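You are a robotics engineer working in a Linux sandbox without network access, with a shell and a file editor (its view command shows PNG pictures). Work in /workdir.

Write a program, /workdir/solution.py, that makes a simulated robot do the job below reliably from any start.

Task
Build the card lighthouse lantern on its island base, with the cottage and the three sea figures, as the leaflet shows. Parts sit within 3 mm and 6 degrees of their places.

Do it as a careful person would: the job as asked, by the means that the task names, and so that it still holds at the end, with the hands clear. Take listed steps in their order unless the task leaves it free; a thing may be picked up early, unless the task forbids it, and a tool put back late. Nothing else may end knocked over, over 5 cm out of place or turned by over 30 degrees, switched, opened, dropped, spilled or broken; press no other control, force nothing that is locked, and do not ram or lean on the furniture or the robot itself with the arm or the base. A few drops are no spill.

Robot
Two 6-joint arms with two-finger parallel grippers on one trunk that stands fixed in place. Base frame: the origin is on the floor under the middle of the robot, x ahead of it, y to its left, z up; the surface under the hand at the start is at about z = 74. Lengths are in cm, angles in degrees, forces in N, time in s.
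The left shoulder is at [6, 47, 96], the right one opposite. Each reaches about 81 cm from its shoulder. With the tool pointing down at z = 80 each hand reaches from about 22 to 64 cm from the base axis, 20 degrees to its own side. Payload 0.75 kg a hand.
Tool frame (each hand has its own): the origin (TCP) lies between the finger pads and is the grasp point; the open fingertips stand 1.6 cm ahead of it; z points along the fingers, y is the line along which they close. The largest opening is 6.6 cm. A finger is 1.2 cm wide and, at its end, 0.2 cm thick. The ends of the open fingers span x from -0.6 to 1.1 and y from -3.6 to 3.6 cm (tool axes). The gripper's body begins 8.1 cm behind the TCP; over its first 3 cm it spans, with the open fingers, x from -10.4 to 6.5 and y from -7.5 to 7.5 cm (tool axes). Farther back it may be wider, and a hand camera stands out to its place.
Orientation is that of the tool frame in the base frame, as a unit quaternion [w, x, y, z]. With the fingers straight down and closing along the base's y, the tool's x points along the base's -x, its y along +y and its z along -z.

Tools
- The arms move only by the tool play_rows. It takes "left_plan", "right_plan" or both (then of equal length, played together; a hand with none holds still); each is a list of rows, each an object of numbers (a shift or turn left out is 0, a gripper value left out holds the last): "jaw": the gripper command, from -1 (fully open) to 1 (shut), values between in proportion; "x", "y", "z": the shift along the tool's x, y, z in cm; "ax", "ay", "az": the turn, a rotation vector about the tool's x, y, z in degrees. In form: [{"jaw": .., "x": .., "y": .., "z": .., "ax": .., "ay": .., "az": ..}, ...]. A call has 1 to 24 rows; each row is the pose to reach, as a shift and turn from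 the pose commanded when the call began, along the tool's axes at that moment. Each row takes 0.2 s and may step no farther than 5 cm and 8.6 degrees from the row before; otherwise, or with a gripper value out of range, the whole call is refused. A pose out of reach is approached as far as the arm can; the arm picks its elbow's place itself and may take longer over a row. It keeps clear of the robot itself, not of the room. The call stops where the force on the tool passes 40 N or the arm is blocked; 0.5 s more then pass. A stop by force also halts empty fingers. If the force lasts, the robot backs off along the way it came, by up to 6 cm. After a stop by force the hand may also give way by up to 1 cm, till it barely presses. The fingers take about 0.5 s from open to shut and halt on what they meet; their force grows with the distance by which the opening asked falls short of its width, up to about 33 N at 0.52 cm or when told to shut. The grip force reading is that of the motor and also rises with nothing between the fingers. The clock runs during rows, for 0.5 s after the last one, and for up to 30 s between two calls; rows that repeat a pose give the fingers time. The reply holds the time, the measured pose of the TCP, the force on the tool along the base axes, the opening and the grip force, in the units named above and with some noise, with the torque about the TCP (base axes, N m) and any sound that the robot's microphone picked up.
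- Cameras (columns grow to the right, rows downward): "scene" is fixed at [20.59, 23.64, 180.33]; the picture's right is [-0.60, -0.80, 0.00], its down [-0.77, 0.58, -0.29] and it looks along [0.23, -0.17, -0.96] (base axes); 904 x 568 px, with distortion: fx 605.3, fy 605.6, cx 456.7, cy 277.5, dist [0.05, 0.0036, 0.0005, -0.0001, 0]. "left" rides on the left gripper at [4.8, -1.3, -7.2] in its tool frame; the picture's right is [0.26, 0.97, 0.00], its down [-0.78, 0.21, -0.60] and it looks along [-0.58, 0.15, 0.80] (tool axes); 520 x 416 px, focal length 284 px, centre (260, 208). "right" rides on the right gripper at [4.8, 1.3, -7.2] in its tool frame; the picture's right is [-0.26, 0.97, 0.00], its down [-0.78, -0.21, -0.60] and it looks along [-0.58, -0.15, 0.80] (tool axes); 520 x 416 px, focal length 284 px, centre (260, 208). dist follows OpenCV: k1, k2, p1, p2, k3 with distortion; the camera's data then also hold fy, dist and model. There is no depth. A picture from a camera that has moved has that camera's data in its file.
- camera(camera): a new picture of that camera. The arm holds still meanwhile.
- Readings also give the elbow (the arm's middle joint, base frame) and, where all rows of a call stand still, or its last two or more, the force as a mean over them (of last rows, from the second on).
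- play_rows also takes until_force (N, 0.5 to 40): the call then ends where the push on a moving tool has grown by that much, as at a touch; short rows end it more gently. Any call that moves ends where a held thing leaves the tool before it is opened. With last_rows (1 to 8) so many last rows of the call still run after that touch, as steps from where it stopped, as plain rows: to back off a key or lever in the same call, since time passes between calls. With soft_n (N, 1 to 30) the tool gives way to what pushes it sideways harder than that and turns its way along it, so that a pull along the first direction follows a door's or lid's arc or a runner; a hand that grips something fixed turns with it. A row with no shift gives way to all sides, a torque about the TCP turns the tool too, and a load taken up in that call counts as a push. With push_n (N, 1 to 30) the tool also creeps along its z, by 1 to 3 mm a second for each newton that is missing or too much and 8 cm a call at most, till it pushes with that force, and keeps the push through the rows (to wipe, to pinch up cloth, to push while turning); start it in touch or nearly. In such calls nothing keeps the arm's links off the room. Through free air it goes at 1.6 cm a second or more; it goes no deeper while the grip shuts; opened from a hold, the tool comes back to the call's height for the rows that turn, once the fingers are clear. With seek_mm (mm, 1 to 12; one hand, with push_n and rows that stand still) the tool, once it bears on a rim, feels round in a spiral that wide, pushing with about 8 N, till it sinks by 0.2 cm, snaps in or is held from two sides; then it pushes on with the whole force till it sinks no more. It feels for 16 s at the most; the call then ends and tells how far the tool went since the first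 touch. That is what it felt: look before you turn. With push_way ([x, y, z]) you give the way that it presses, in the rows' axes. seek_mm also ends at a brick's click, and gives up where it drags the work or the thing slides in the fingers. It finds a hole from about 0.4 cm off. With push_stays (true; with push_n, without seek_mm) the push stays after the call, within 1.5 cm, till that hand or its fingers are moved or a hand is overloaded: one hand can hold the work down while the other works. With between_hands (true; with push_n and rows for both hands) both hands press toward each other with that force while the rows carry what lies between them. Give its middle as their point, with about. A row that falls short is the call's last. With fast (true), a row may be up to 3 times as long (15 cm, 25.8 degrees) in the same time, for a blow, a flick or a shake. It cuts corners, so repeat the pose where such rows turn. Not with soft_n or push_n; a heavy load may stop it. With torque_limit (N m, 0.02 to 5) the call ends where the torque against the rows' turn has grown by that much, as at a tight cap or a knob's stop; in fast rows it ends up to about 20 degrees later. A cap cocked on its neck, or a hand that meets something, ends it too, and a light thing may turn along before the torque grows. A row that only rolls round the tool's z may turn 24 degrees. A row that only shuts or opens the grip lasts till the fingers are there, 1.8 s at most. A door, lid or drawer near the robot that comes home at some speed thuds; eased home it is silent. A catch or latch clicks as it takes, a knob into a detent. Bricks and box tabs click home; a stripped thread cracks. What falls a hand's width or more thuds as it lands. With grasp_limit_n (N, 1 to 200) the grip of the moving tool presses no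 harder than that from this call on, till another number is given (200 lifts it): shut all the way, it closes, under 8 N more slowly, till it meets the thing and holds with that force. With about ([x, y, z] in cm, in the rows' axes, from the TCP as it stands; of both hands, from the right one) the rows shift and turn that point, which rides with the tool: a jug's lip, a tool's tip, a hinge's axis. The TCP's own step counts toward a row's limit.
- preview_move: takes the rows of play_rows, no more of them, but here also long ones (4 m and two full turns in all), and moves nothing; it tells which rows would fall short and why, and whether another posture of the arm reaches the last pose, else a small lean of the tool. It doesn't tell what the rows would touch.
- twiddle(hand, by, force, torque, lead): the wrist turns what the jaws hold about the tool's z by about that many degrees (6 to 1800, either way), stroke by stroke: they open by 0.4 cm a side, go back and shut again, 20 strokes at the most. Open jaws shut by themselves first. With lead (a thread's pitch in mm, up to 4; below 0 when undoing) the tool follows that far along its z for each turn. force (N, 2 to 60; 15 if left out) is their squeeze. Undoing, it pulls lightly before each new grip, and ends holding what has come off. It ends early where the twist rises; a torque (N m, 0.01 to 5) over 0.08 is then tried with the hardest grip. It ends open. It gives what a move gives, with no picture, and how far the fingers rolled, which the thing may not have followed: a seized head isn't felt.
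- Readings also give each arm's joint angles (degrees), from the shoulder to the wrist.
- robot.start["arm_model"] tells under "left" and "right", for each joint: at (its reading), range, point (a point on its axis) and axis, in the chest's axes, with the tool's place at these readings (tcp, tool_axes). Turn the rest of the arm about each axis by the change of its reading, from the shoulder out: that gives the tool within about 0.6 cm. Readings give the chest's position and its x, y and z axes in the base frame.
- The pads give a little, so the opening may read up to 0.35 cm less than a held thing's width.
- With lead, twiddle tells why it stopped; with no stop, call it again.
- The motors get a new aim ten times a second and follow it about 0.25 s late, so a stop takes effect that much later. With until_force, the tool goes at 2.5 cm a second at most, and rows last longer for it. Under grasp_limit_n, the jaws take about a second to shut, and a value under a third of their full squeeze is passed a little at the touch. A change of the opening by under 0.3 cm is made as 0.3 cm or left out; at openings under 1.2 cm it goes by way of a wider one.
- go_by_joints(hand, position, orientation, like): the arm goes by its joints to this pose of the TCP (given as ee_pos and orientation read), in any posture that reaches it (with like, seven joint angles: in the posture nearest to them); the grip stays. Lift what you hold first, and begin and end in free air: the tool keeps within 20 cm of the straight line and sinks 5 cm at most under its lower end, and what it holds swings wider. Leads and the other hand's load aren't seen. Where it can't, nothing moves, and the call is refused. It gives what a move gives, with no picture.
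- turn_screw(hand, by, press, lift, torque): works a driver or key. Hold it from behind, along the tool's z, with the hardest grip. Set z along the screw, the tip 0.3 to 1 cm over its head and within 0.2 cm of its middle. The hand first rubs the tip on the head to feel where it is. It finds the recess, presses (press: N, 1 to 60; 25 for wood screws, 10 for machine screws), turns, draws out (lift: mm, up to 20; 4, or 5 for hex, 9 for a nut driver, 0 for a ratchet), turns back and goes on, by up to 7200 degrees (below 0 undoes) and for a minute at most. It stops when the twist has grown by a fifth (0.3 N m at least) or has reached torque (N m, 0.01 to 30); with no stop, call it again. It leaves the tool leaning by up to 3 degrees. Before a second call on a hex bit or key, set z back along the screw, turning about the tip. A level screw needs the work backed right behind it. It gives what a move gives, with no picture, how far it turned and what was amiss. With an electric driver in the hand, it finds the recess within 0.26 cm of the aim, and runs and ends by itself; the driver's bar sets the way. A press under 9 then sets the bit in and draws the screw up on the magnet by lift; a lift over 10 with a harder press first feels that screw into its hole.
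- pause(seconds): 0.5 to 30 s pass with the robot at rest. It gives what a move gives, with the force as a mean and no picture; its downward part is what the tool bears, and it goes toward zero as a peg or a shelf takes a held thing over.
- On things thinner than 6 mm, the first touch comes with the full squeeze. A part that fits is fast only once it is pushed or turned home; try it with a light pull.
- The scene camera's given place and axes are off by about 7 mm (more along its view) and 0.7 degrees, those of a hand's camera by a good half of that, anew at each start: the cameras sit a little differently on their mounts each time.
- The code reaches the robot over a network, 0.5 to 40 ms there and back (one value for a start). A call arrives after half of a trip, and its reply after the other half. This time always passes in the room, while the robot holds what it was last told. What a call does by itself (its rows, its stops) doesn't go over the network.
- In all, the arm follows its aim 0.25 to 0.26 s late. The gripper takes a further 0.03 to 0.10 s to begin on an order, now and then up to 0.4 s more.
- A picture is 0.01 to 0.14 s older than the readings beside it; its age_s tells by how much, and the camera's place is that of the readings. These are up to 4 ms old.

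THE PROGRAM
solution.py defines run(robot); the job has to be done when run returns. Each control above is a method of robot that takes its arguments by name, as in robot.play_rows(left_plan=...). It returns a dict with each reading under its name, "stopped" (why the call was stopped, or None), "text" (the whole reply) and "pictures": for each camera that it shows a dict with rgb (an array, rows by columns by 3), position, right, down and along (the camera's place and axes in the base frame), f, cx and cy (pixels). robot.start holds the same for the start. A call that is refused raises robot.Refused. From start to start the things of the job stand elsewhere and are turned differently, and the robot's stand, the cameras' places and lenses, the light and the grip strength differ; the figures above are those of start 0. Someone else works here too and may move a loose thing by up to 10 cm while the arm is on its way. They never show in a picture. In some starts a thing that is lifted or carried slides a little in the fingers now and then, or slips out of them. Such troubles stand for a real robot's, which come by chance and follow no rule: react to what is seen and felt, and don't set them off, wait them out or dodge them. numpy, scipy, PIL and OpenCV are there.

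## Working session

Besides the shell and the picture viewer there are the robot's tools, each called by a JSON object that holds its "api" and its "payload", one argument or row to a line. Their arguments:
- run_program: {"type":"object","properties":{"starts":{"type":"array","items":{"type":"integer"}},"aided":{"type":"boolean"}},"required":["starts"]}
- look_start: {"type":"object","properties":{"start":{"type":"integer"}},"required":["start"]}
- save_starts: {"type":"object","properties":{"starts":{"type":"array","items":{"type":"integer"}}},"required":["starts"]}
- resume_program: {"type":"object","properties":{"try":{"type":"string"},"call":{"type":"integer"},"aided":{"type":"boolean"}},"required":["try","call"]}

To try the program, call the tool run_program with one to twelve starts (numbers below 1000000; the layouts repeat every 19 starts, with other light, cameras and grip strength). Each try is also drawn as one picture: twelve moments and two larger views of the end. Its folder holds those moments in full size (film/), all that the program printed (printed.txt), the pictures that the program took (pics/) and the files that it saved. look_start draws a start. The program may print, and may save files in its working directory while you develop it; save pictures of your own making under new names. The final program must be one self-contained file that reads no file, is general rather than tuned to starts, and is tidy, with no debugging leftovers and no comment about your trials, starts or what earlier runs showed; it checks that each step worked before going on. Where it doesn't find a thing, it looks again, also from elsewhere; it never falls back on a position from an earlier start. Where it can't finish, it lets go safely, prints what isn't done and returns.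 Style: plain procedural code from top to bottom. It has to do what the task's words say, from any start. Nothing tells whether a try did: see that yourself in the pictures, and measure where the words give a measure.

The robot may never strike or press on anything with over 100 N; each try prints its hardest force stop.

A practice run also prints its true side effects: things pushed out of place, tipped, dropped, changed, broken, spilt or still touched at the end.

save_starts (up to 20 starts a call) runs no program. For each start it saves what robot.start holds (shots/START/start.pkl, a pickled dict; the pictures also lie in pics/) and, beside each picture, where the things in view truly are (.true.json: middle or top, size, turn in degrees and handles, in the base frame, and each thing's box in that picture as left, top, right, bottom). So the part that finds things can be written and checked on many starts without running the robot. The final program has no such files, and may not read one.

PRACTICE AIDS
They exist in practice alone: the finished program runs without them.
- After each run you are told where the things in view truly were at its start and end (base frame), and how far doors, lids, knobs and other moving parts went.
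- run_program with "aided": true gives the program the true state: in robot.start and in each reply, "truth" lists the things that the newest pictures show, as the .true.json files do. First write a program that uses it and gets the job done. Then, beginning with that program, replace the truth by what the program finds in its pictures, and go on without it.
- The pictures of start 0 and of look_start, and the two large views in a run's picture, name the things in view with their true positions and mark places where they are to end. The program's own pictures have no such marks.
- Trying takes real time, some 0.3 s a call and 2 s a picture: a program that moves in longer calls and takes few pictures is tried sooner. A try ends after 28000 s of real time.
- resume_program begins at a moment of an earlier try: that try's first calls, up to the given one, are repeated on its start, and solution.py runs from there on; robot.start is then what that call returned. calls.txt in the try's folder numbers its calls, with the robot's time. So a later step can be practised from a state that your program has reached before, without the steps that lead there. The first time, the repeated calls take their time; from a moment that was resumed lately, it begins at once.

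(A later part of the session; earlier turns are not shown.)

```bash
cd /workdir/dev; cat p2_vision.py p3_arm.py
```

```text
# ---------------------------------------------------------------- fitting shapes to pictures

OPPONENT = np.array([[1, -1, 0], [.5, .5, -1], [.2, .2, .2]], np.float32).T
PROFILE = np.arange(-3.75, 4, .5)
WINDOW = np.exp(-.5 * (PROFILE / 2.4) ** 2) / np.exp(-.5 * (PROFILE / 2.4) ** 2).sum()
SCATTER = np.random.default_rng(0).standard_normal((1200, 6))


def body(shape, T, name=None):
    return dict(shape=shape, pose=T, name=name)


def view_of(picture):
    """A picture as an ideal pinhole view, with the camera's pose as it is read."""
    image = picture['rgb']
    centre = np.array([picture['cx'], picture['cy']]) - .5
    f = picture['f']
    if 'dist' in picture:
        given = np.array([[f, 0, centre[0]], [0, picture['fy'], centre[1]], [0, 0, 1]])
        ideal = np.array([[f, 0, centre[0]], [0, f, centre[1]], [0, 0, 1]])
        image = cv2.undistort(image, given, np.array(picture['dist'], float), None, ideal)
    T = pose(picture['position'])
    T[:3, :3] = Rotation.from_matrix(np.array([picture[k] for k in ('right', 'down', 'along')]).T).as_matrix()
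    return dict(image=image.astype(np.float32), f=f, centre=centre, pose=T, gain=np.ones(3, np.float32))


def project(view, points):
    """Pixels and depths of points."""
    P = apply(inv(view['pose']), points)
    return P[..., :2] / np.maximum(P[..., 2:], .05) * view['f'] + view['centre'], P[..., 2]


def rays_at(view, pixels):
    slopes = (pixels - view['centre']) / view['f']
    return np.concatenate([slopes, np.ones_like(slopes[..., :1])], -1) @ view['pose'][:3, :3].T


def in_frame(view, pixels, margin):
    return ((pixels > margin) & (pixels < np.array(view['image'].shape[1::-1]) - 1 - margin)).all(-1)


def sample(image, pixels):
    grid = pixels.reshape(-1, pixels.shape[-2], 2).astype(np.float32)
    found = cv2.remap(image, grid, None, cv2.INTER_LINEAR, borderMode=cv2.BORDER_REPLICATE)
    return found.reshape(pixels.shape[:-1] + image.shape[2:])


def cast(view, pixels, bodies):
    """What the bodies would show at these pixels: depth, colour, paint and the body's number."""
    rays = rays_at(view, pixels).reshape(-1, 3)
    near, shade = np.full(len(rays), 1e-3), np.ones(len(rays), np.float32)
    paint, owner = np.zeros(len(rays), int), np.full(len(rays), -1)
    for k, b in enumerate(bodies):
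        shape, R = b['shape'], b['pose'][:3, :3]
        eye, local = (view['pose'][:3, 3] - b['pose'][:3, 3]) @ R, rays @ R
        to = shape['centre'] - eye
        close = np.flatnonzero(unit(local) @ to >= np.sqrt(to @ to - shape['radius'] ** 2)
                               if norm(to) > shape['radius'] else near)
        if not len(close):
            continue
        V = shape['tris'] - eye
        dual = np.cross(V[:, [1, 2, 0]], V[:, [2, 0, 1]])
        dual = (dual / ((dual[:, 0] * V[:, 0]).sum(1) + 1e-12)[:, None, None]).astype(np.float32)
        u, v, w = (local[close].astype(np.float32) @ dual[:, i].T for i in range(3))
        hits = (u + v + w) * (np.minimum(np.minimum(u, v), w) >= 0)
        holes = shape['paint'] == PAINT_NAMES.index('hole')
        if holes.any():
            skin = np.ptp(shape['tris'][:, :, 2], axis=1) + abs(shape['tris'][:, 0, 2] - DECK) < .02
            hits[np.ix_(hits[:, holes].any(1), skin)] = 0
        face = hits.argmax(1)
        hit = hits[np.arange(len(face)), face]
        nearer = hit > near[close]
        close, face = close[nearer], face[nearer]
        upward = shape['normals'] @ R[2] * -np.sign((shape['normals'] * V[:, 0]).sum(1))
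        near[close], paint[close], owner[close] = hit[nearer], shape['paint'][face], k
        shade[close] = np.maximum(.64 + .36 * upward[face], .45)
    colour = np.minimum(COLOURS[paint] * shade[:, None] * view['gain'], 250)
    size = pixels.shape[:-1]
    return (1 / near).reshape(size), colour.reshape(size + (3,)), paint.reshape(size), owner.reshape(size)


def expose(view, bodies):
    """Take the picture's brightness and colour cast from the large known surfaces in it."""
    height, width = view['image'].shape[:2]
    pixels = np.stack(np.meshgrid(np.arange(6, width, 12.), np.arange(6, height, 12.)), -1)
    view['gain'] = np.ones(3, np.float32)
    _, colour, paint, _ = cast(view, pixels, bodies)
    seen = sample(cv2.blur(view['image'], (5, 5)), pixels)
    ratio = np.log((seen + 4) / (colour + 4))
    known = np.isin(paint, [PAINT_NAMES.index(p) for p in ('table', 'mat', 'sea', 'sand', 'tan', 'red', 'white')])
    known &= (np.ptp(ratio, axis=-1) < .35) & (ratio.mean(-1) > -.8) & (seen.max(-1) < 252)
    if known.sum() > 12:
        view['gain'] = np.exp(np.median(ratio[known], axis=0)).astype(np.float32)


def outline(view, movers, others, cell, span):
    """Points on the movers' visible edges, with the colours expected across each of them."""
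    eye, points, tangents = view['pose'][:3, 3], [], []
    for b in movers:
        shape = b['shape']
        E = shape['edges'] - apply(inv(b['pose']), eye)
        plane = np.cross(E[:, 0], E[:, 1])
        shown = (shape['sharp'] | ((plane * E[:, 2]).sum(1) * (plane * E[:, 3]).sum(1) > 0))[shape['edge_of']]
        points.append(apply(b['pose'], shape['points'][shown]))
        tangents.append(unit(E[:, 1] - E[:, 0])[shape['edge_of'][shown]] @ b['pose'][:3, :3].T)
    points, tangents = np.vstack(points), np.vstack(tangents)
    pixels, depth = project(view, points)
    along = project(view, points + .01 * tangents)[0] - pixels
    normals = unit(along)[:, ::-1] * [1, -1]
    keep = np.flatnonzero(in_frame(view, pixels, 4) & (depth > 1.5) & (norm(along, axis=1) * depth > .002 * view['f']))
    slant = np.round(np.arctan2(normals[keep, 1], normals[keep, 0]) * 4 / np.pi) % 4
    lane = np.round((pixels[keep] * normals[keep] * np.sign(normals[keep] @ [1, .41])[:, None]).sum(1) / 1.5) % 3
    cells = np.c_[pixels[keep] // cell, slant, lane] @ [1, 1e3, 1e6, 1e7]
    keep = keep[np.unique(cells, return_index=True)[1]]
    bodies = movers + others
    reach, colour, _, _ = cast(view, pixels[keep, None] + normals[keep, None] * [[-.25], [.25]], bodies)
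    keep = keep[(reach.max(1) > depth[keep] - .06) & (norm(colour[:, 0] - colour[:, 1], axis=1) > 12)]
    keep = keep[np.linspace(0, len(keep) - 1, min(len(keep), 450)).astype(int)]
    reach, colour, _, owner = cast(view, pixels[keep, None] + normals[keep, None] * span[:, None], bodies)
    free = ~((owner >= len(movers)) & (reach < depth[keep, None] - .5)).any(1)
    keep = keep[free]
    return points[keep], pixels[keep], normals[keep], colour[free]


def flow(view, points, pivot):
    """How the points' pixels move with a small shift and turn about the pivot (points x 2 x 6)."""
    P = apply(inv(view['pose']), points)
    D = view['pose'][:3, :3].T
    lens = (D[None, :2] - P[:, :2, None] / P[:, 2:, None] * D[None, 2:]) * view['f'] / P[:, 2:, None]
    return np.concatenate([lens, np.radians(np.cross((points - pivot)[:, None], lens))], 2)


def tint(colours):
    """Colour coordinates that shading changes little."""
    return np.log(colours + 12) @ (OPPONENT * np.float32([1, 1, .5]))


def search(view, movers, others, pivot, mean, spread):
    """Try many motions of the movers, drawn from a Gaussian, for the colours on both sides of their edges."""
    points, pixels, normals, colour = outline(view, movers, others, 6, np.array([-2., 2.]))
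    wanted = tint(colour)
    useful = np.flatnonzero(norm(wanted[:, 0] - wanted[:, 1], axis=1) > .1)
    if len(useful) < 8:
        return mean
    useful = useful[np.linspace(0, len(useful) - 1, min(len(useful), 160)).astype(int)]
    points, normals, wanted = points[useful], normals[useful], wanted[useful]
    J = np.einsum('ni,nij->nj', normals, flow(view, points, pivot))
    seen = tint(cv2.GaussianBlur(view['image'], (0, 0), 1))
    start, prior, best = mean, inv(spread), mean
    for _ in range(5):
        width = np.clip(.5 * np.sqrt(np.median(((J @ spread) * J).sum(1))), 2, 6)
        tries = np.vstack([best, mean + SCATTER @ np.linalg.cholesky(spread).T])
        turns = Rotation.from_rotvec(np.radians(tries[:, 3:])).as_matrix()
        at = project(view, (points - pivot) @ turns.transpose(0, 2, 1) + pivot + tries[:, None, :3])[0]
        left, right = sample(seen, at - width * normals), sample(seen, at + width * normals)
        miss = [((side - wanted[:, i]) ** 2).sum(-1) for i, side in enumerate((left, right))]
        jump = wanted[:, 1] - wanted[:, 0]
        contrast = np.clip(((right - left) * jump).sum(-1) / (jump ** 2).sum(-1), 0, 1)
        score = (contrast * (np.exp(-miss[0] / .05) + np.exp(-miss[1] / .05))).mean(1) / 2
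        score -= .002 * (((tries - start) @ prior) * (tries - start)).sum(1)
        elite = tries[np.argsort(-score)[:25]]
        best, mean, spread = elite[0], elite[:12].mean(0), .8 * np.cov(elite.T) + .08 * spread
    return best


def match(view, pixels, normals, colour, reach):
    """How well the picture agrees with the expected colours, for shifts across each edge."""
    shifts = np.arange(-reach, reach + .1, .5)
    across = np.arange(PROFILE[0] - reach, PROFILE[-1] + reach + .1, .5)
    line = pixels[:, None] + normals[:, None] * across[:, None]
    sideways = normals[:, None, ::-1] * [1, -1]
    seen = sum(sample(view['image'], line + k * sideways) for k in (-1.2, 0, 1.2)) / 3
    seen = sliding_window_view(seen, len(PROFILE), axis=1).swapaxes(2, 3)
    wanted = gaussian_filter1d(colour, 1.7, axis=1, mode='nearest')[:, None]
    (seen_mean, seen), (wanted_mean, wanted) = [
        (WINDOW @ c, (c - (WINDOW @ c)[:, :, None]) @ OPPONENT / ((WINDOW @ c).mean(-1) + 15)[..., None, None])
        for c in (seen, wanted)]
    seen_size, wanted_size = np.sqrt((seen ** 2).sum(-1) @ WINDOW), np.sqrt((wanted ** 2).sum(-1) @ WINDOW)
    likeness = np.maximum((seen * wanted).sum(-1) @ WINDOW / (seen_size * wanted_size + 1e-6), 0)
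    strength = np.minimum(seen_size / (wanted_size + 1e-6), 1.6 * wanted_size / (seen_size + 1e-6))
    same = np.exp(-((tint(seen_mean) - tint(wanted_mean)) ** 2).sum(-1) / .08)
    grade = likeness ** 3 * np.minimum(1.5 * strength, 1) * same
    return shifts, likeness ** 3 * seen_size, grade, np.minimum(wanted_size[:, 0] / .12, 1)


def edge_offsets(view, movers, others, reach, cell):
    """For points on the movers' edges: how far off the edge lies in the picture, and how sure that is."""
    points, pixels, normals, colour = outline(view, movers, others, cell, PROFILE)
    if len(points) < 4:
        return points[:0], normals[:0], np.zeros(0), np.zeros(0), np.zeros(0)
    shifts, height, grade, worth = match(view, pixels, normals, colour, reach)
    peak = (height[:, 1:-1] >= height[:, :-2]) & (height[:, 1:-1] > height[:, 2:])
    rated = peak * grade[:, 1:-1]
    k, rows = (rated * np.exp(-.5 * (shifts[1:-1] / reach) ** 2)).argmax(1), np.arange(len(points))
    a, b, c = height[rows, k], height[rows, k + 1], height[rows, k + 2]
    offsets = shifts[k + 1] + .25 * np.clip((c - a) / (2 * b - a - c + 1e-9), -1, 1)
    return points, normals, offsets, rated[rows, k], worth


def fit(view, movers, others, pivot, spread, coarse=True):
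    """The rigid motion of the movers that fits them to the picture, given its expected covariance.

    Returns the motion as a pose and as shift and turn about the pivot, its covariance, the share of
    the expected edges that was found, and their number.
    """
    def shifted(step):
        M = pose(pivot + step[:3], step[3:]) @ pose(-pivot)
        return M, [dict(b, pose=M @ b['pose']) for b in movers]

    step, prior = np.zeros(6), inv(spread)
    if coarse:
        step = search(view, movers, others, pivot, step, spread)
    information, share, count = prior, 0., 0
    cell = np.clip(movers[0]['shape']['radius'] * view['f'] / norm(pivot - view['pose'][:3, 3]) / 12, 2.5, 6)
    for reach, slack in ((7, 3), (4, 1.5), (2.5, .8), (2, .7))[0 if coarse else 1:]:
        points, normals, offsets, grade, worth = edge_offsets(view, shifted(step)[1], others, reach, cell)
        if len(points) < 4:
            break
        J = np.einsum('ni,nij->nj', normals, flow(view, points, pivot + step[:3]))
        change = np.zeros(6)
        for scale in np.geomspace(reach, slack, 6):
            weight = grade * worth / (1 + ((offsets - J @ change) / scale) ** 2) ** 2
            information = J.T @ (J * weight[:, None]) + prior
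            change = np.linalg.solve(information, J.T @ (weight * offsets) - prior @ step)
        step = np.r_[step[:3] + change[:3], turn_of(pose(turn=change[3:]) @ pose(turn=step[3:]))]
        found = (grade > .3) & (abs(offsets - J @ change) < 1.2)
        share, count = worth @ found / (worth.sum() + 1e-9), int(found.sum())
    return dict(motion=shifted(step)[0], step=step, spread=inv(information), share=share, count=count)


def spread_of(shift, turn):
    return np.diag(np.r_[np.broadcast_to(shift, 3), np.broadcast_to(turn, 3)] ** 2.)


# ---------------------------------------------------------------- the arms

LINKS = ((0, 0, 0), (0, 0, 0), (5.95, 0, 30), (0, 0, 30), (0, 0, 0), (0, 0, 0))
AXES = (Z, Y, Y, Z, Y, Z)
WRIST = 19.98
LOWEST = np.array([-120, -60, 27, -150, 12, -170])
HIGHEST = np.array([120, 68, 165, 150, 122, 170])
SAG = np.array([0, -1.42, -.5, 0, 0, 0])
FRICTION = np.array([.14, 1.22, .36, .12, .12, .12])
WIDEST = 6.6

hands, things, world = {}, {}, {}


def give_up(reason):
    raise RuntimeError(reason)


def other(hand):
    return hands['left' if hand['side'] == 'right' else 'right']


def chain(hand, q):
    """The tool's pose at these joint angles, and how it moves with each of them."""
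    T, joints = pose(hand['shoulder']), []
    for link, axis, turn in zip(LINKS, AXES, q):
        T = T @ pose(link, turn * axis)
        joints.append((T[:3, :3] @ axis, T[:3, 3]))
    T = T @ pose(WRIST * Z)
    axes, points = np.array(joints).swapaxes(0, 1)
    return T, np.c_[np.radians(np.cross(axes, T[:3, 3] - points)), axes].T


def posture(hand, T):
    """The joint angles, elbow up, for a pose of the tool."""
    wrist = T[:3, 3] - WRIST * T[:3, 2] - hand['shoulder']
    span, upper, fore = norm(wrist), norm(LINKS[2]), norm(LINKS[3])
    first, second = (np.degrees(np.arccos(min(1, (a * a + span * span - b * b) / (2 * a * span))))
                     for a, b in ((upper, fore), (fore, upper)))
    slope = heading((wrist[2], norm(wrist[:2])))
    lift = slope - first - heading(LINKS[2][::-2])
    R = (pose(turn=heading(wrist) * Z) @ pose(turn=(slope + second) * Y))[:3, :3].T @ T[:3, :3]
    return np.array([heading(wrist), lift, slope + second - lift, heading(R[:, 2]),
                     heading((R[2, 2], norm(R[:2, 2]))), heading((-R[2, 0], R[2, 1]))])


def strain(q):
    """How awkward a posture is; infinite where it can't be taken."""
    room = np.minimum(q - LOWEST, HIGHEST - q)
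    if room.min() < 0:
        return np.inf
    return (np.maximum(1 - room / [30, 12, 25, 60, 25, 25], 0) ** 2).sum() + (q[3] / 150) ** 2


def misreading(hand, q):
    """How the tool's true pose departs from its reading with each of the arm's unknown errors."""
    T, J = chain(hand, q)
    return np.c_[J, np.r_[T[:3, :3], np.zeros((3, 3))], np.eye(6, 3), np.eye(6)]


def true_tool(hand, q):
    return nudged(chain(hand, q)[0], misreading(hand, q) @ hand['error'])


def posture_for(hand, T):
    """The joint readings at which the tool truly has this pose."""
    q = posture(hand, T)
    for _ in range(2):
        q = posture(hand, nudged(T, -misreading(hand, q) @ hand['error']))
    return q


def refresh():
    """Bring the tools, and what they hold, in line with the readings and the errors known so far."""
    for hand in hands.values():
        hand['tool'] = true_tool(hand, hand['q'])
        if hand['load']:
            things[hand['load']]['pose'] = hand['tool'] @ hand['grip']


def take_readings(reply):
    for side, hand in hands.items():
        w, *vector = reply[side + '_orientation']
        T = pose(reply[side + '_ee_pos'], np.degrees(Rotation.from_quat([*vector, w]).as_rotvec()))
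        hand.update(q=posture(hand, T), read=T, opening=reply[side + '_opening'])
    refresh()


def play(hand, commands, **options):
    """Send joint commands as rows. Returns whether they all ran."""
    while len(commands):
        rows = []
        for command in commands[:24]:
            step = inv(hand['sent']) @ chain(hand, command)[0]
            rows.append(dict(zip(('x', 'y', 'z', 'ax', 'ay', 'az', 'jaw'),
                                 map(float, (*step[:3, 3], *turn_of(step), hand['jaw'])))))
        reply = world['robot'].play_rows(**{hand['side'] + '_plan': rows}, **options)
        take_readings(reply)
        hand['command'], commands = commands[len(rows) - 1], commands[24:]
        if reply['stopped']:
            note('STOPPED', hand['side'], reply['stopped'])  #DBG
            hand['command'] = hand['q'].copy()
        hand['sent'] = chain(hand, hand['command'])[0]
        if reply['stopped']:
            return False
    return True


def between(hand, start, end, shift, turn):
    """Postures on the way from one to another, at most so far apart."""
    J = [chain(hand, start + (end - start) * share)[1] @ (end - start) for share in (0, .5, 1)]
    count = int(max(max(norm(j[:3]) / shift, norm(j[3:]) / turn) for j in J)) + 1
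    return list(np.linspace(start, end, count + 1)[1:])


def drive(hand, path, pace=3.5):
    """Go through postures. Each joint's command leads it by the friction that it has to overcome."""
    commands, before, way = [hand['command']], hand['q'], np.zeros(6)
    for q in path:
        for point in between(hand, before, q, pace, 2 * pace):
            way = np.where(abs(q - before) > .05, np.sign(q - before), way)
            commands += between(hand, commands[-1], point + hand['sag'] + way * FRICTION, 4.5, 7.8)
        before = q
    start = hand['q']
    if not play(hand, commands[1:]):
        return False
    slid = abs(hand['q'] - (path[-2] if len(path) > 1 else start)) > .8
    hand['sag'] += slid * np.clip(hand['command'] - hand['q'] - way * FRICTION - hand['sag'], -1, 1) * .6
    return True


def set_jaws(hand, opening, force=200):
    hand['jaw'] = float(np.clip(1 - 2 * opening / WIDEST, -1, 1))
    play(hand, [hand['command']] * (7 if opening == 0 else 3), grasp_limit_n=force)
```

```bash
cd /workdir/dev; cat p4_belief.py p5_plan.py
```

```text
# ---------------------------------------------------------------- what is where

CARDS = ('gable', 'wall', 'whale', 'seahorse', 'boat')
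ROUND = ('drum1', 'drum2', 'drum3', 'drum4', 'drum5', 'gallery', 'light', 'glazing', 'dome')
STEPS = ('gable a', 'gable b', 'wall a', 'wall b', 'roof') + ROUND + CARDS[2:]
ARM_DOUBT = np.repeat([1.3, .15, .3, .07, .25], [6, 3, 3, 3, 3])
ROWS = {name: slice(36 + 6 * k, 42 + 6 * k) for k, name in enumerate(('island',) + STEPS)}
ROWS.update(left=slice(0, 18), right=slice(18, 36))


def kind_of(name):
    return name.split()[0]


def middle(name):
    return apply(things[name]['pose'], things[name]['shape']['centre'])


def believe(name, T, shift, turn):
    """Start afresh with a thing at this pose, uncertain by so much along its own axes."""
    things.setdefault(name, dict(shape=SHAPES[kind_of(name)], name=name))['pose'] = T
    world['spread'][ROWS[name]] = world['spread'][:, ROWS[name]] = 0
    doubt(name, shift, turn)


def doubt(name, shift, turn):
    world['spread'][ROWS[name], ROWS[name]] += spread_of(shift, turn)


def ground(points):
    """The height of the table, the mat, the island or the leaning leaflet at these points."""
    if 'island' not in things:
        return np.full(np.shape(points)[:-1], MAT)
    x, y, _ = np.moveaxis(apply(inv(things['island']['pose']), points), -1, 0)
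    height = np.where((MAT_EDGES[0] < x) & (x < MAT_EDGES[1]) & (MAT_EDGES[2] < y) & (y < MAT_EDGES[3]), MAT, TABLE)
    height = height + DECK * ((abs(x) < ISLAND[0]) & (abs(y) < ISLAND[1]))
    slope = np.clip((x - LEAFLET['x']) / LEAFLET['dx'], 0, 1) * (LEAFLET['z1'] - LEAFLET['z0'])
    return height + slope * ((LEAFLET['y0'] < y) & (y < LEAFLET['y1']))


def gripper(T, opening):
    return [body(SHAPES[part + side], T @ pose(sign * opening / 2 * Y))
            for part in ('finger_', 'knuckle_') for side, sign in (('a', 1), ('b', -1))]


def furniture():
    bodies = [body(SHAPES['table'], pose())]
    if 'island' in things:
        T = things['island']['pose']
        bodies += [body(SHAPES['mat'], T, 'island'), body(SHAPES['leaflet'], T)]
        bodies += [body(SHAPES[kind], T @ place) for kind, place in world['holders']]
    return bodies


def scenery(hand):
    """All that this hand's camera may show."""
    far = other(hand)
    return (list(things.values()) + furniture() + gripper(hand['tool'], hand['opening'])
            + gripper(far['tool'], far['opening']) + [body(SHAPES['palm'], far['tool'])])


def find_mount(hand, view):
    """Correct the camera's place on the hand by the outline of the fingers."""
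    grey = dict(view, image=np.repeat(view['image'].max(-1, keepdims=True), 3, -1), pose=hand['mount'])
    fingers = gripper(pose(), hand['opening'])
    found = fit(grey, fingers[:2], fingers[2:], hand['mount'][:3, 3], hand['mount_spread'])
    if found['share'] > .6:
        hand['mount'] = inv(found['motion']) @ hand['mount']
        hand['mount_spread'] = found['spread'] + spread_of(.01, .02)
    note('mount', hand['side'], found['share'], found['step'])  #DBG


def snap(hand):
    """Take a picture. The arm's errors change with its posture, so they are less sure than at the last one."""
    view = view_of(world['robot'].camera(camera=hand['side'])['pictures'][hand['side']])
    hand['q'] = posture(hand, view['pose'] @ inv(hand['given_mount']))
    if hand['opening'] > 6.4 and hand['mount_spread'][0, 0] > .02 ** 2:
        find_mount(hand, view)
    for arm in hands.values():
        kept = np.r_[np.ones(12), np.full(6, np.exp(-norm(arm['q'] - arm['seen_at']) / 60))]
        rows = ROWS[arm['side']]
        arm['error'] *= kept
        arm['seen_at'] = arm['q']
        world['spread'][rows] *= kept[:, None]
        world['spread'][:, rows] *= kept
        world['spread'][rows, rows] += np.diag((1 - kept ** 2) * ARM_DOUBT ** 2 + np.repeat([0, .012, .04], [12, 3, 3]) ** 2)
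    refresh()
    view.update(pose=hand['tool'] @ hand['mount'], hand=hand)
    expose(view, scenery(hand))
    keep(view)  #DBG
    return view


def about(origin, pivot):
    """Turns a small motion about an origin into the same motion about a pivot."""
    H = np.eye(6)
    H[:3, 3:] = np.radians(np.cross(np.eye(3), pivot - origin)).T
    return H


def influence(name, hand, pivot):
    """How each unknown moves a thing, about the pivot, against the camera of a hand."""
    H = np.zeros((6, len(world['spread'])))
    T = things[name]['pose']
    H[:, ROWS[name]] = about(T[:3, 3], pivot) @ np.kron(np.eye(2), T[:3, :3])
    for arm in hands.values():
        share = (arm['load'] == name) - (arm is hand)
        H[:, ROWS[arm['side']]] = share * about(arm['tool'][:3, 3], pivot) @ misreading(arm, arm['q'])
    return H


def correct(change):
    for hand in hands.values():
        hand['error'] += change[ROWS[hand['side']]]
        if hand['load']:
            hand['grip'] = hand['grip'] @ pose(*np.split(change[ROWS[hand['load']]], 2))
    for name, thing in things.items():
        thing['pose'] = thing['pose'] @ pose(*np.split(change[ROWS[name]], 2))
    refresh()


def sight(view, name, enough=.5):
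    """Fit a thing to the picture and learn from it, by a Kalman filter, about the thing and the arms.

    Returns whether it is there, or None if the picture can't show it.
    """
    hand, pivot = view['hand'], middle(name)
    bodies = scenery(hand)
    movers, others = [b for b in bodies if b['name'] == name], [b for b in bodies if b['name'] != name]
    if len(outline(view, movers, others, 4, PROFILE[::5])[0]) < 14:
        return None
    H = influence(name, hand, pivot)
    expected = H @ world['spread'] @ H.T
    spread = 2.5 * expected + spread_of(.04, .2)
    ray = pivot - view['pose'][:3, 3]
    blur = np.sqrt(np.trace(spread[:3, :3]) + np.trace(spread[3:, 3:]) * np.radians(things[name]['shape']['radius'] / 2) ** 2)
    found = fit(view, movers, others, pivot, spread, blur * view['f'] / norm(ray) > 4)
    note('  sight', hand['side'], name, found['share'], found['count'], found['step'], 'sd', np.sqrt(np.diag(expected)))  #DBG
    if found['share'] < enough or found['count'] < 12:
        return False
    information = inv(found['spread'])
    pull, information = information @ found['step'], information - inv(spread)
    bias = spread_of(.012, .08 if name == 'island' else .3)
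    bias[:3, :3] += np.outer(ray, ray) * (.001 if name == 'island' else .004) ** 2
    gain = world['spread'] @ H.T @ inv(np.eye(6) + information @ (bias + expected))
    world['spread'] -= gain @ information @ H @ world['spread']
    world['spread'] = (world['spread'] + world['spread'].T) / 2
    correct(gain @ pull)
    view['pose'] = hand['tool'] @ hand['mount']
    return True


def look(hand, *names):
    view = snap(hand)
    sight(view, 'island')
    return view, [sight(view, name) for name in names]


# ---------------------------------------------------------------- searching

MARKS = dict(sea=('island',), red=('drum1', 'drum3', 'drum5', 'dome'), white=('drum2', 'drum4'),
             navy=('gallery', 'glazing', 'roof'), yellow=('light',), gable=('gable',), brick=('wall', 'boat'),
             whale=('whale',), amber=('seahorse',))
PLAIN = ('table', 'mat', 'tan', 'finger', 'sand')


def patches(view, paint):
    """Places on the bench, the boldest first, where a paint shows that no known thing accounts for."""
    grid = np.stack(np.meshgrid(np.arange(20, 86, .25), np.arange(-58, 62, .25), [MAT + 1.8]), -1)[:, :, 0]
    pixels, depth = project(view, grid)
    near = in_frame(view, pixels, 2) & (depth > 3) & (norm(grid - view['pose'][:3, 3], axis=-1) < 52)
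    seen = tint(sample(cv2.GaussianBlur(view['image'], (0, 0), .8), pixels)[near] / view['gain'])
    miss = norm(seen[:, None] - tint(COLOURS[[PAINT_NAMES.index(p) for p in (paint,) + PLAIN]] * .8), axis=-1)
    near[near] = (miss.argmin(1) == 0) & (miss[:, 0] < .12 + .25 * norm(tint(np.float32(PAINT[paint]))[:2]))
    around = np.array([[0, 0], [3, 0], [-3, 0], [0, 3], [0, -3]])
    shown = cast(view, pixels[near][:, None] + around, scenery(view['hand']))[2]
    near[near] = np.isin(shown, [PAINT_NAMES.index(p) for p in ('table', 'mat', 'wood')]).all(1)
    density = cv2.GaussianBlur(near.astype(np.float32), (0, 0), 16 if paint == 'sea' else 4.5)
    places = []
    while density.max() > .1 and len(places) < 6:
        places.append(grid.reshape(-1, 3)[density.argmax()])
        density[norm(grid - places[-1], axis=-1) < (12 if paint == 'sea' else 4)] = 0
    return places


def attitudes(kind, tumbled):
    """The ways in which a kind of thing may rest: its turn, and how unsure that is."""
    if kind == 'island':
        return [(pose(turn=yaw * Z), (.7, .7, 12)) for yaw in (0, 30, -30)]
    if kind in CARDS:
        return [(pose(turn=turn_of(things['island']['pose'])), (1, 1.5, 5))]
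    if kind == 'roof':
        return [(pose(turn=yaw * Z), (4, 4, 12)) for yaw in range(0, 180, 30)]
    if not tumbled:
        return [(pose(), (9, 9, .5))]
    return [(pose(turn=yaw * Z) @ pose(turn=tilt * Y), (12, 12, 16))
            for tilt, count in ((28, 4), (90, 8), (180, 1)) for yaw in np.arange(count) * 360 / count]


def identify(view, kinds, place, tumbled):
    """The kind of thing, and the pose, that account best for a patch of paint."""
    bodies, best = scenery(view['hand']), (0, None, None)
    for kind in kinds:
        shape = SHAPES[kind]
        for T, turn in attitudes(kind, tumbled):
            floor = MAT if kind == 'island' else ground(place)
            height = shape['centre'][2] * T[2, 2] - apply(T, shape['points'])[:, 2].min()
            ray = place - view['pose'][:3, 3]
            pivot = place + ray * (floor + height - place[2]) / ray[2]
            T = pose(pivot - apply(T, shape['centre'])) @ T
            reach = 3 if kind == 'island' else 1.1
            for spread in (spread_of((reach, reach, .3), turn), spread_of((.3, .3, .25), np.divide(turn, 2))):
                found = fit(view, [body(shape, T)], bodies, apply(T, shape['centre']), spread)
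                T = found['motion'] @ T
                if found['share'] < .25:
                    break
            score = found['share'] * found['count'] / (found['count'] + 10)
            best = max(best, (score, kind, T), key=lambda entry: entry[0])
    note('  identify', place, kinds, tumbled, *best[:2])  #DBG
    return best


def missing():
    return [name for name in ('island',) + STEPS if name not in things]


def discover(view, tumbled=False):
    """Search a picture for the things that are still missing."""
    for paint, kinds in MARKS.items():
        if not any(kind_of(name) in kinds for name in missing()) or (paint != 'sea' and 'island' in missing()):
            continue
        for place in patches(view, paint):
            if any(norm(middle(name) - place) < 2.5 for name in things):
                continue
            score, kind, T = identify(view, kinds, place, tumbled and kinds[0] in ROUND)
            names = [name for name in ('island',) + STEPS if kind_of(name) == kind]
            if score < .5:
                continue
            name = min(names, key=lambda n: things[n]['score'] if n in things else 0)
            if name in things and things[name]['score'] > score - .05:
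                continue
            if name == 'island':
                believe(name, pose((*T[:2, 3], MAT), heading(T[:, 0]) * Z), (.7, .7, .01), (.03, .03, 2))
            else:
                believe(name, T, *(((.3, .3, .05), (.5, 1, 2)) if kind in CARDS else (.35, 4)))
            things[name]['score'] = score
            sight(view, name)
            if name == 'island':
                expose(view, scenery(view['hand']))
                break


# ---------------------------------------------------------------- planning

def hull(points, margin):
    """A convex piece as the planes of its faces, moved out by a margin, and points along its edges."""
    shell = ConvexHull(points)
    ends = np.array(points)[shell.simplices]
    rims = np.linspace(ends, np.roll(ends, 1, 1), 4, endpoint=False).reshape(-1, 3)
    return np.unique(shell.equations.round(4), axis=0) - [0, 0, 0, margin], np.unique(rims.round(3), axis=0), margin


def box_corners(x0, x1, y0, y1, z0, z1):
    return [(x, y, z) for x in (x0, x1) for y in (y0, y1) for z in (z0, z1)]


PALM_PIECES = [hull(box_corners(*box), .5) for box in PALM]
FINGER_PIECES = [(sign, hull(np.unique(SHAPES[part + side]['tris'].reshape(-1, 3), axis=0), margin))
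                 for part, margin in (('finger_', .05), ('knuckle_', .3)) for side, sign in (('a', 1), ('b', -1))]
SPARSE = {kind: shape['points'][np.unique(np.round(shape['points'] / .35), axis=0, return_index=True)[1]]
          for kind, shape in SHAPES.items()}
BULK = {kind: hull(SPARSE[kind][::3] if kind in ROUND else SPARSE[kind], 0) for kind in ROUND + CARDS + ('roof',)}


def pieces_of(opening, load=None):
    """The gripper, and a load as (kind, grip), as convex pieces in the tool's frame."""
    placed = [(pose(), piece) for piece in PALM_PIECES]
    placed += [(pose(sign * opening / 2 * Y), piece) for sign, piece in FINGER_PIECES]
    if load:
        placed.append((load[1], BULK[load[0]]))
    planes = [piece[0] @ inv(T) for T, piece in placed]
    return dict(planes=np.vstack(planes).astype(np.float32), starts=np.cumsum([0] + [len(p) for p in planes[:-1]]),
                points=np.vstack([apply(T, piece[1]) for T, piece in placed]),
                margins=np.concatenate([np.full(len(piece[1]), piece[2]) for _, piece in placed]))


def pieces_now(hand):
    return pieces_of(hand['opening'], hand['load'] and (kind_of(hand['load']), hand['grip']))


def clutter(poses):
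    """Points on things at these poses and on the card holders."""
    points = [apply(T, SPARSE[kind_of(name)]) for name, T in poses.items() if name != 'island']
    points += [apply(things['island']['pose'] @ place, SPARSE[kind]) for kind, place in world['holders']]
    return np.vstack([np.zeros((0, 3))] + points)


def standing(*left_out):
    held = [hand['load'] for hand in hands.values()]
    return {name: thing['pose'] for name, thing in things.items() if name not in left_out and name not in held}


def arm_points(hand, q, pieces):
    """Points on a gripper, its load and the forearm."""
    T = true_tool(hand, q)
    elbow = apply(pose(hand['shoulder'], q[0] * Z) @ pose(turn=q[1] * Y), LINKS[2])
    forearm = np.linspace(elbow, T[:3, 3] - WRIST * T[:3, 2], 12)[:, None] + 3.5 * np.r_[np.eye(3), -np.eye(3)]
    return np.vstack([apply(T, pieces['points']), forearm.reshape(-1, 3)])


def clearance(T, pieces, points):
    """The free distance round the gripper at this pose, up to 3 cm."""
    own = apply(T, pieces['points'])
    room = min(3, (own[:, 2] - ground(own) - pieces['margins']).min())
    near = points[((points > own.min(0) - 3) & (points < own.max(0) + 3)).all(1)]
    if room > 0 and len(near):
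        outside = (pieces['planes'] @ inv(T)).astype(np.float32) @ np.c_[near, np.ones(len(near))].T.astype(np.float32)
        room = min(room, np.maximum.reduceat(outside, pieces['starts']).min())
    return room


def leaning(azimuth, lean):
    """The tool pointing down and leaning towards an azimuth, with its camera behind."""
    return pose(turn=azimuth * Z) @ pose(turn=(180 - lean) * Y)


def raised(T, height):
    return pose(height * Z) @ T


def route(hand, goal):
    """Postures that lead to the goal clear of all things and of the other hand, or None."""
    pieces, far = pieces_now(hand), other(hand)
    points, partner = clutter(standing()), arm_points(far, far['q'], pieces_now(far))

    def room(q):
        T = true_tool(hand, q)
        return min(clearance(T, pieces, points), clearance(T, pieces, partner) - 1.5)

    start = hand['q']
    ends = [(chain(hand, q)[0], min(room(q), 1.5) - .25) for q in (start, goal)]

    def free(a, b):
        for q in between(hand, a, b, 1.5, 5)[:-1] + [b]:
            T = chain(hand, q)[0]
            needed = min(1.3, *(spare + .15 * norm(T[:3, 3] - end[:3, 3]) for end, spare in ends))
            if room(q) < needed:
                return False
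        return True

    rng = np.random.default_rng(0)
    up, back = np.array([0, -1, .25, 0, .75, 0]), np.array([0, -1, 1.2, 0, -.2, 0])
    detours = [(0, 0), (4, 0), (0, 8), (9, 0), (6, 10), (16, 0), (0, 22), (14, 14), (25, 10)]
    for k in range(120):
        if k < len(detours):
            shift = detours[k][0] * up + detours[k][1] * back
            vias = [start + shift, goal + shift][:2 * bool(k)]
        else:
            vias = [q + rng.uniform(0, 20) * up + rng.uniform(0, 25) * back + rng.normal(0, 6, 6) for q in (start, goal)]
        path = [np.clip(q, LOWEST, HIGHEST) for q in vias] + [goal]
        if all(free(a, b) for a, b in zip([start] + path, path)):
            return path
    return None


def travel(hand, goal):
    """Move a hand through free air, if need be after the other one has made way."""
    for attempt in range(3):
        path = route(hand, goal)
        note('travel', hand['side'], goal, path and len(path))  #DBG
        if path and drive(hand, path):
            return
        if not path and attempt == 0:
            way = route(other(hand), other(hand)['rest'])
            if way:
                drive(other(hand), way)
    give_up(f"the {hand['side']} hand finds no free way")


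def park(hand):
    if norm(hand['q'] - hand['rest']) > 8:
        travel(hand, hand['rest'])


def vantages(hand, target, distances, leans, avoid=np.zeros((0, 3))):
    """Free poses from which the hand's camera has the target between its fingers, with their costs."""
    pieces, points = pieces_of(WIDEST), clutter(standing())
    ray = hand['mount'][:3, :3] @ unit(np.array([0, -.12, 1]))
    options = []
    for azimuth in range(-120, 121, 15):
        for lean in leans:
            for rank, distance in enumerate(distances):
                T = leaning(azimuth, lean)
                T[:3, 3] = target - apply(T, hand['mount'][:3, 3] + distance * ray)
                cost = strain(posture(hand, T)) + .3 * rank
                if cost < 2.5 and clearance(T, pieces, points) > 1.5 and clearance(T, pieces, avoid) > 2.5:
                    options.append((cost, T))
    return sorted(options, key=lambda option: option[0])


def inspect(hand, target, distance, lean=5, nth=0):
    """Take a picture of a place on the bench, or return None if this hand can't."""
    far = other(hand)
    options = vantages(hand, np.array(target), (distance, distance + 5), (lean, lean + 15),
                       arm_points(far, far['q'], pieces_now(far)))
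    if not options:
        return None
    travel(hand, posture_for(hand, options[min(nth, len(options) - 1)][1]))
    view = snap(hand)
    if 'island' in things:
        sight(view, 'island')
    return view


def survey():
    """Look over the bench, from ever new places, until the island and all parts are found."""
    rounds = [(32, 5, 0, ((52, 8), (36, 12), (38, 36), (62, 34))),
              (24, 0, 0, ((52, 18), (34, 6), (34, 28), (46, 42), (62, 6), (66, 28))),
              (26, 20, 3, ((48, 10), (32, 18), (40, 44), (62, 16), (64, 42)))]
    for number, (distance, lean, nth, spots) in enumerate(rounds):
        for hand in hands.values():
            park(other(hand))
            for x, y in spots:
                if not missing():
                    return
                view = inspect(hand, (x, y * np.sign(hand['shoulder'][1]), MAT), distance, lean, nth)
                if view:
                    discover(view)
                    if number:
                        discover(view, tumbled=True)
```

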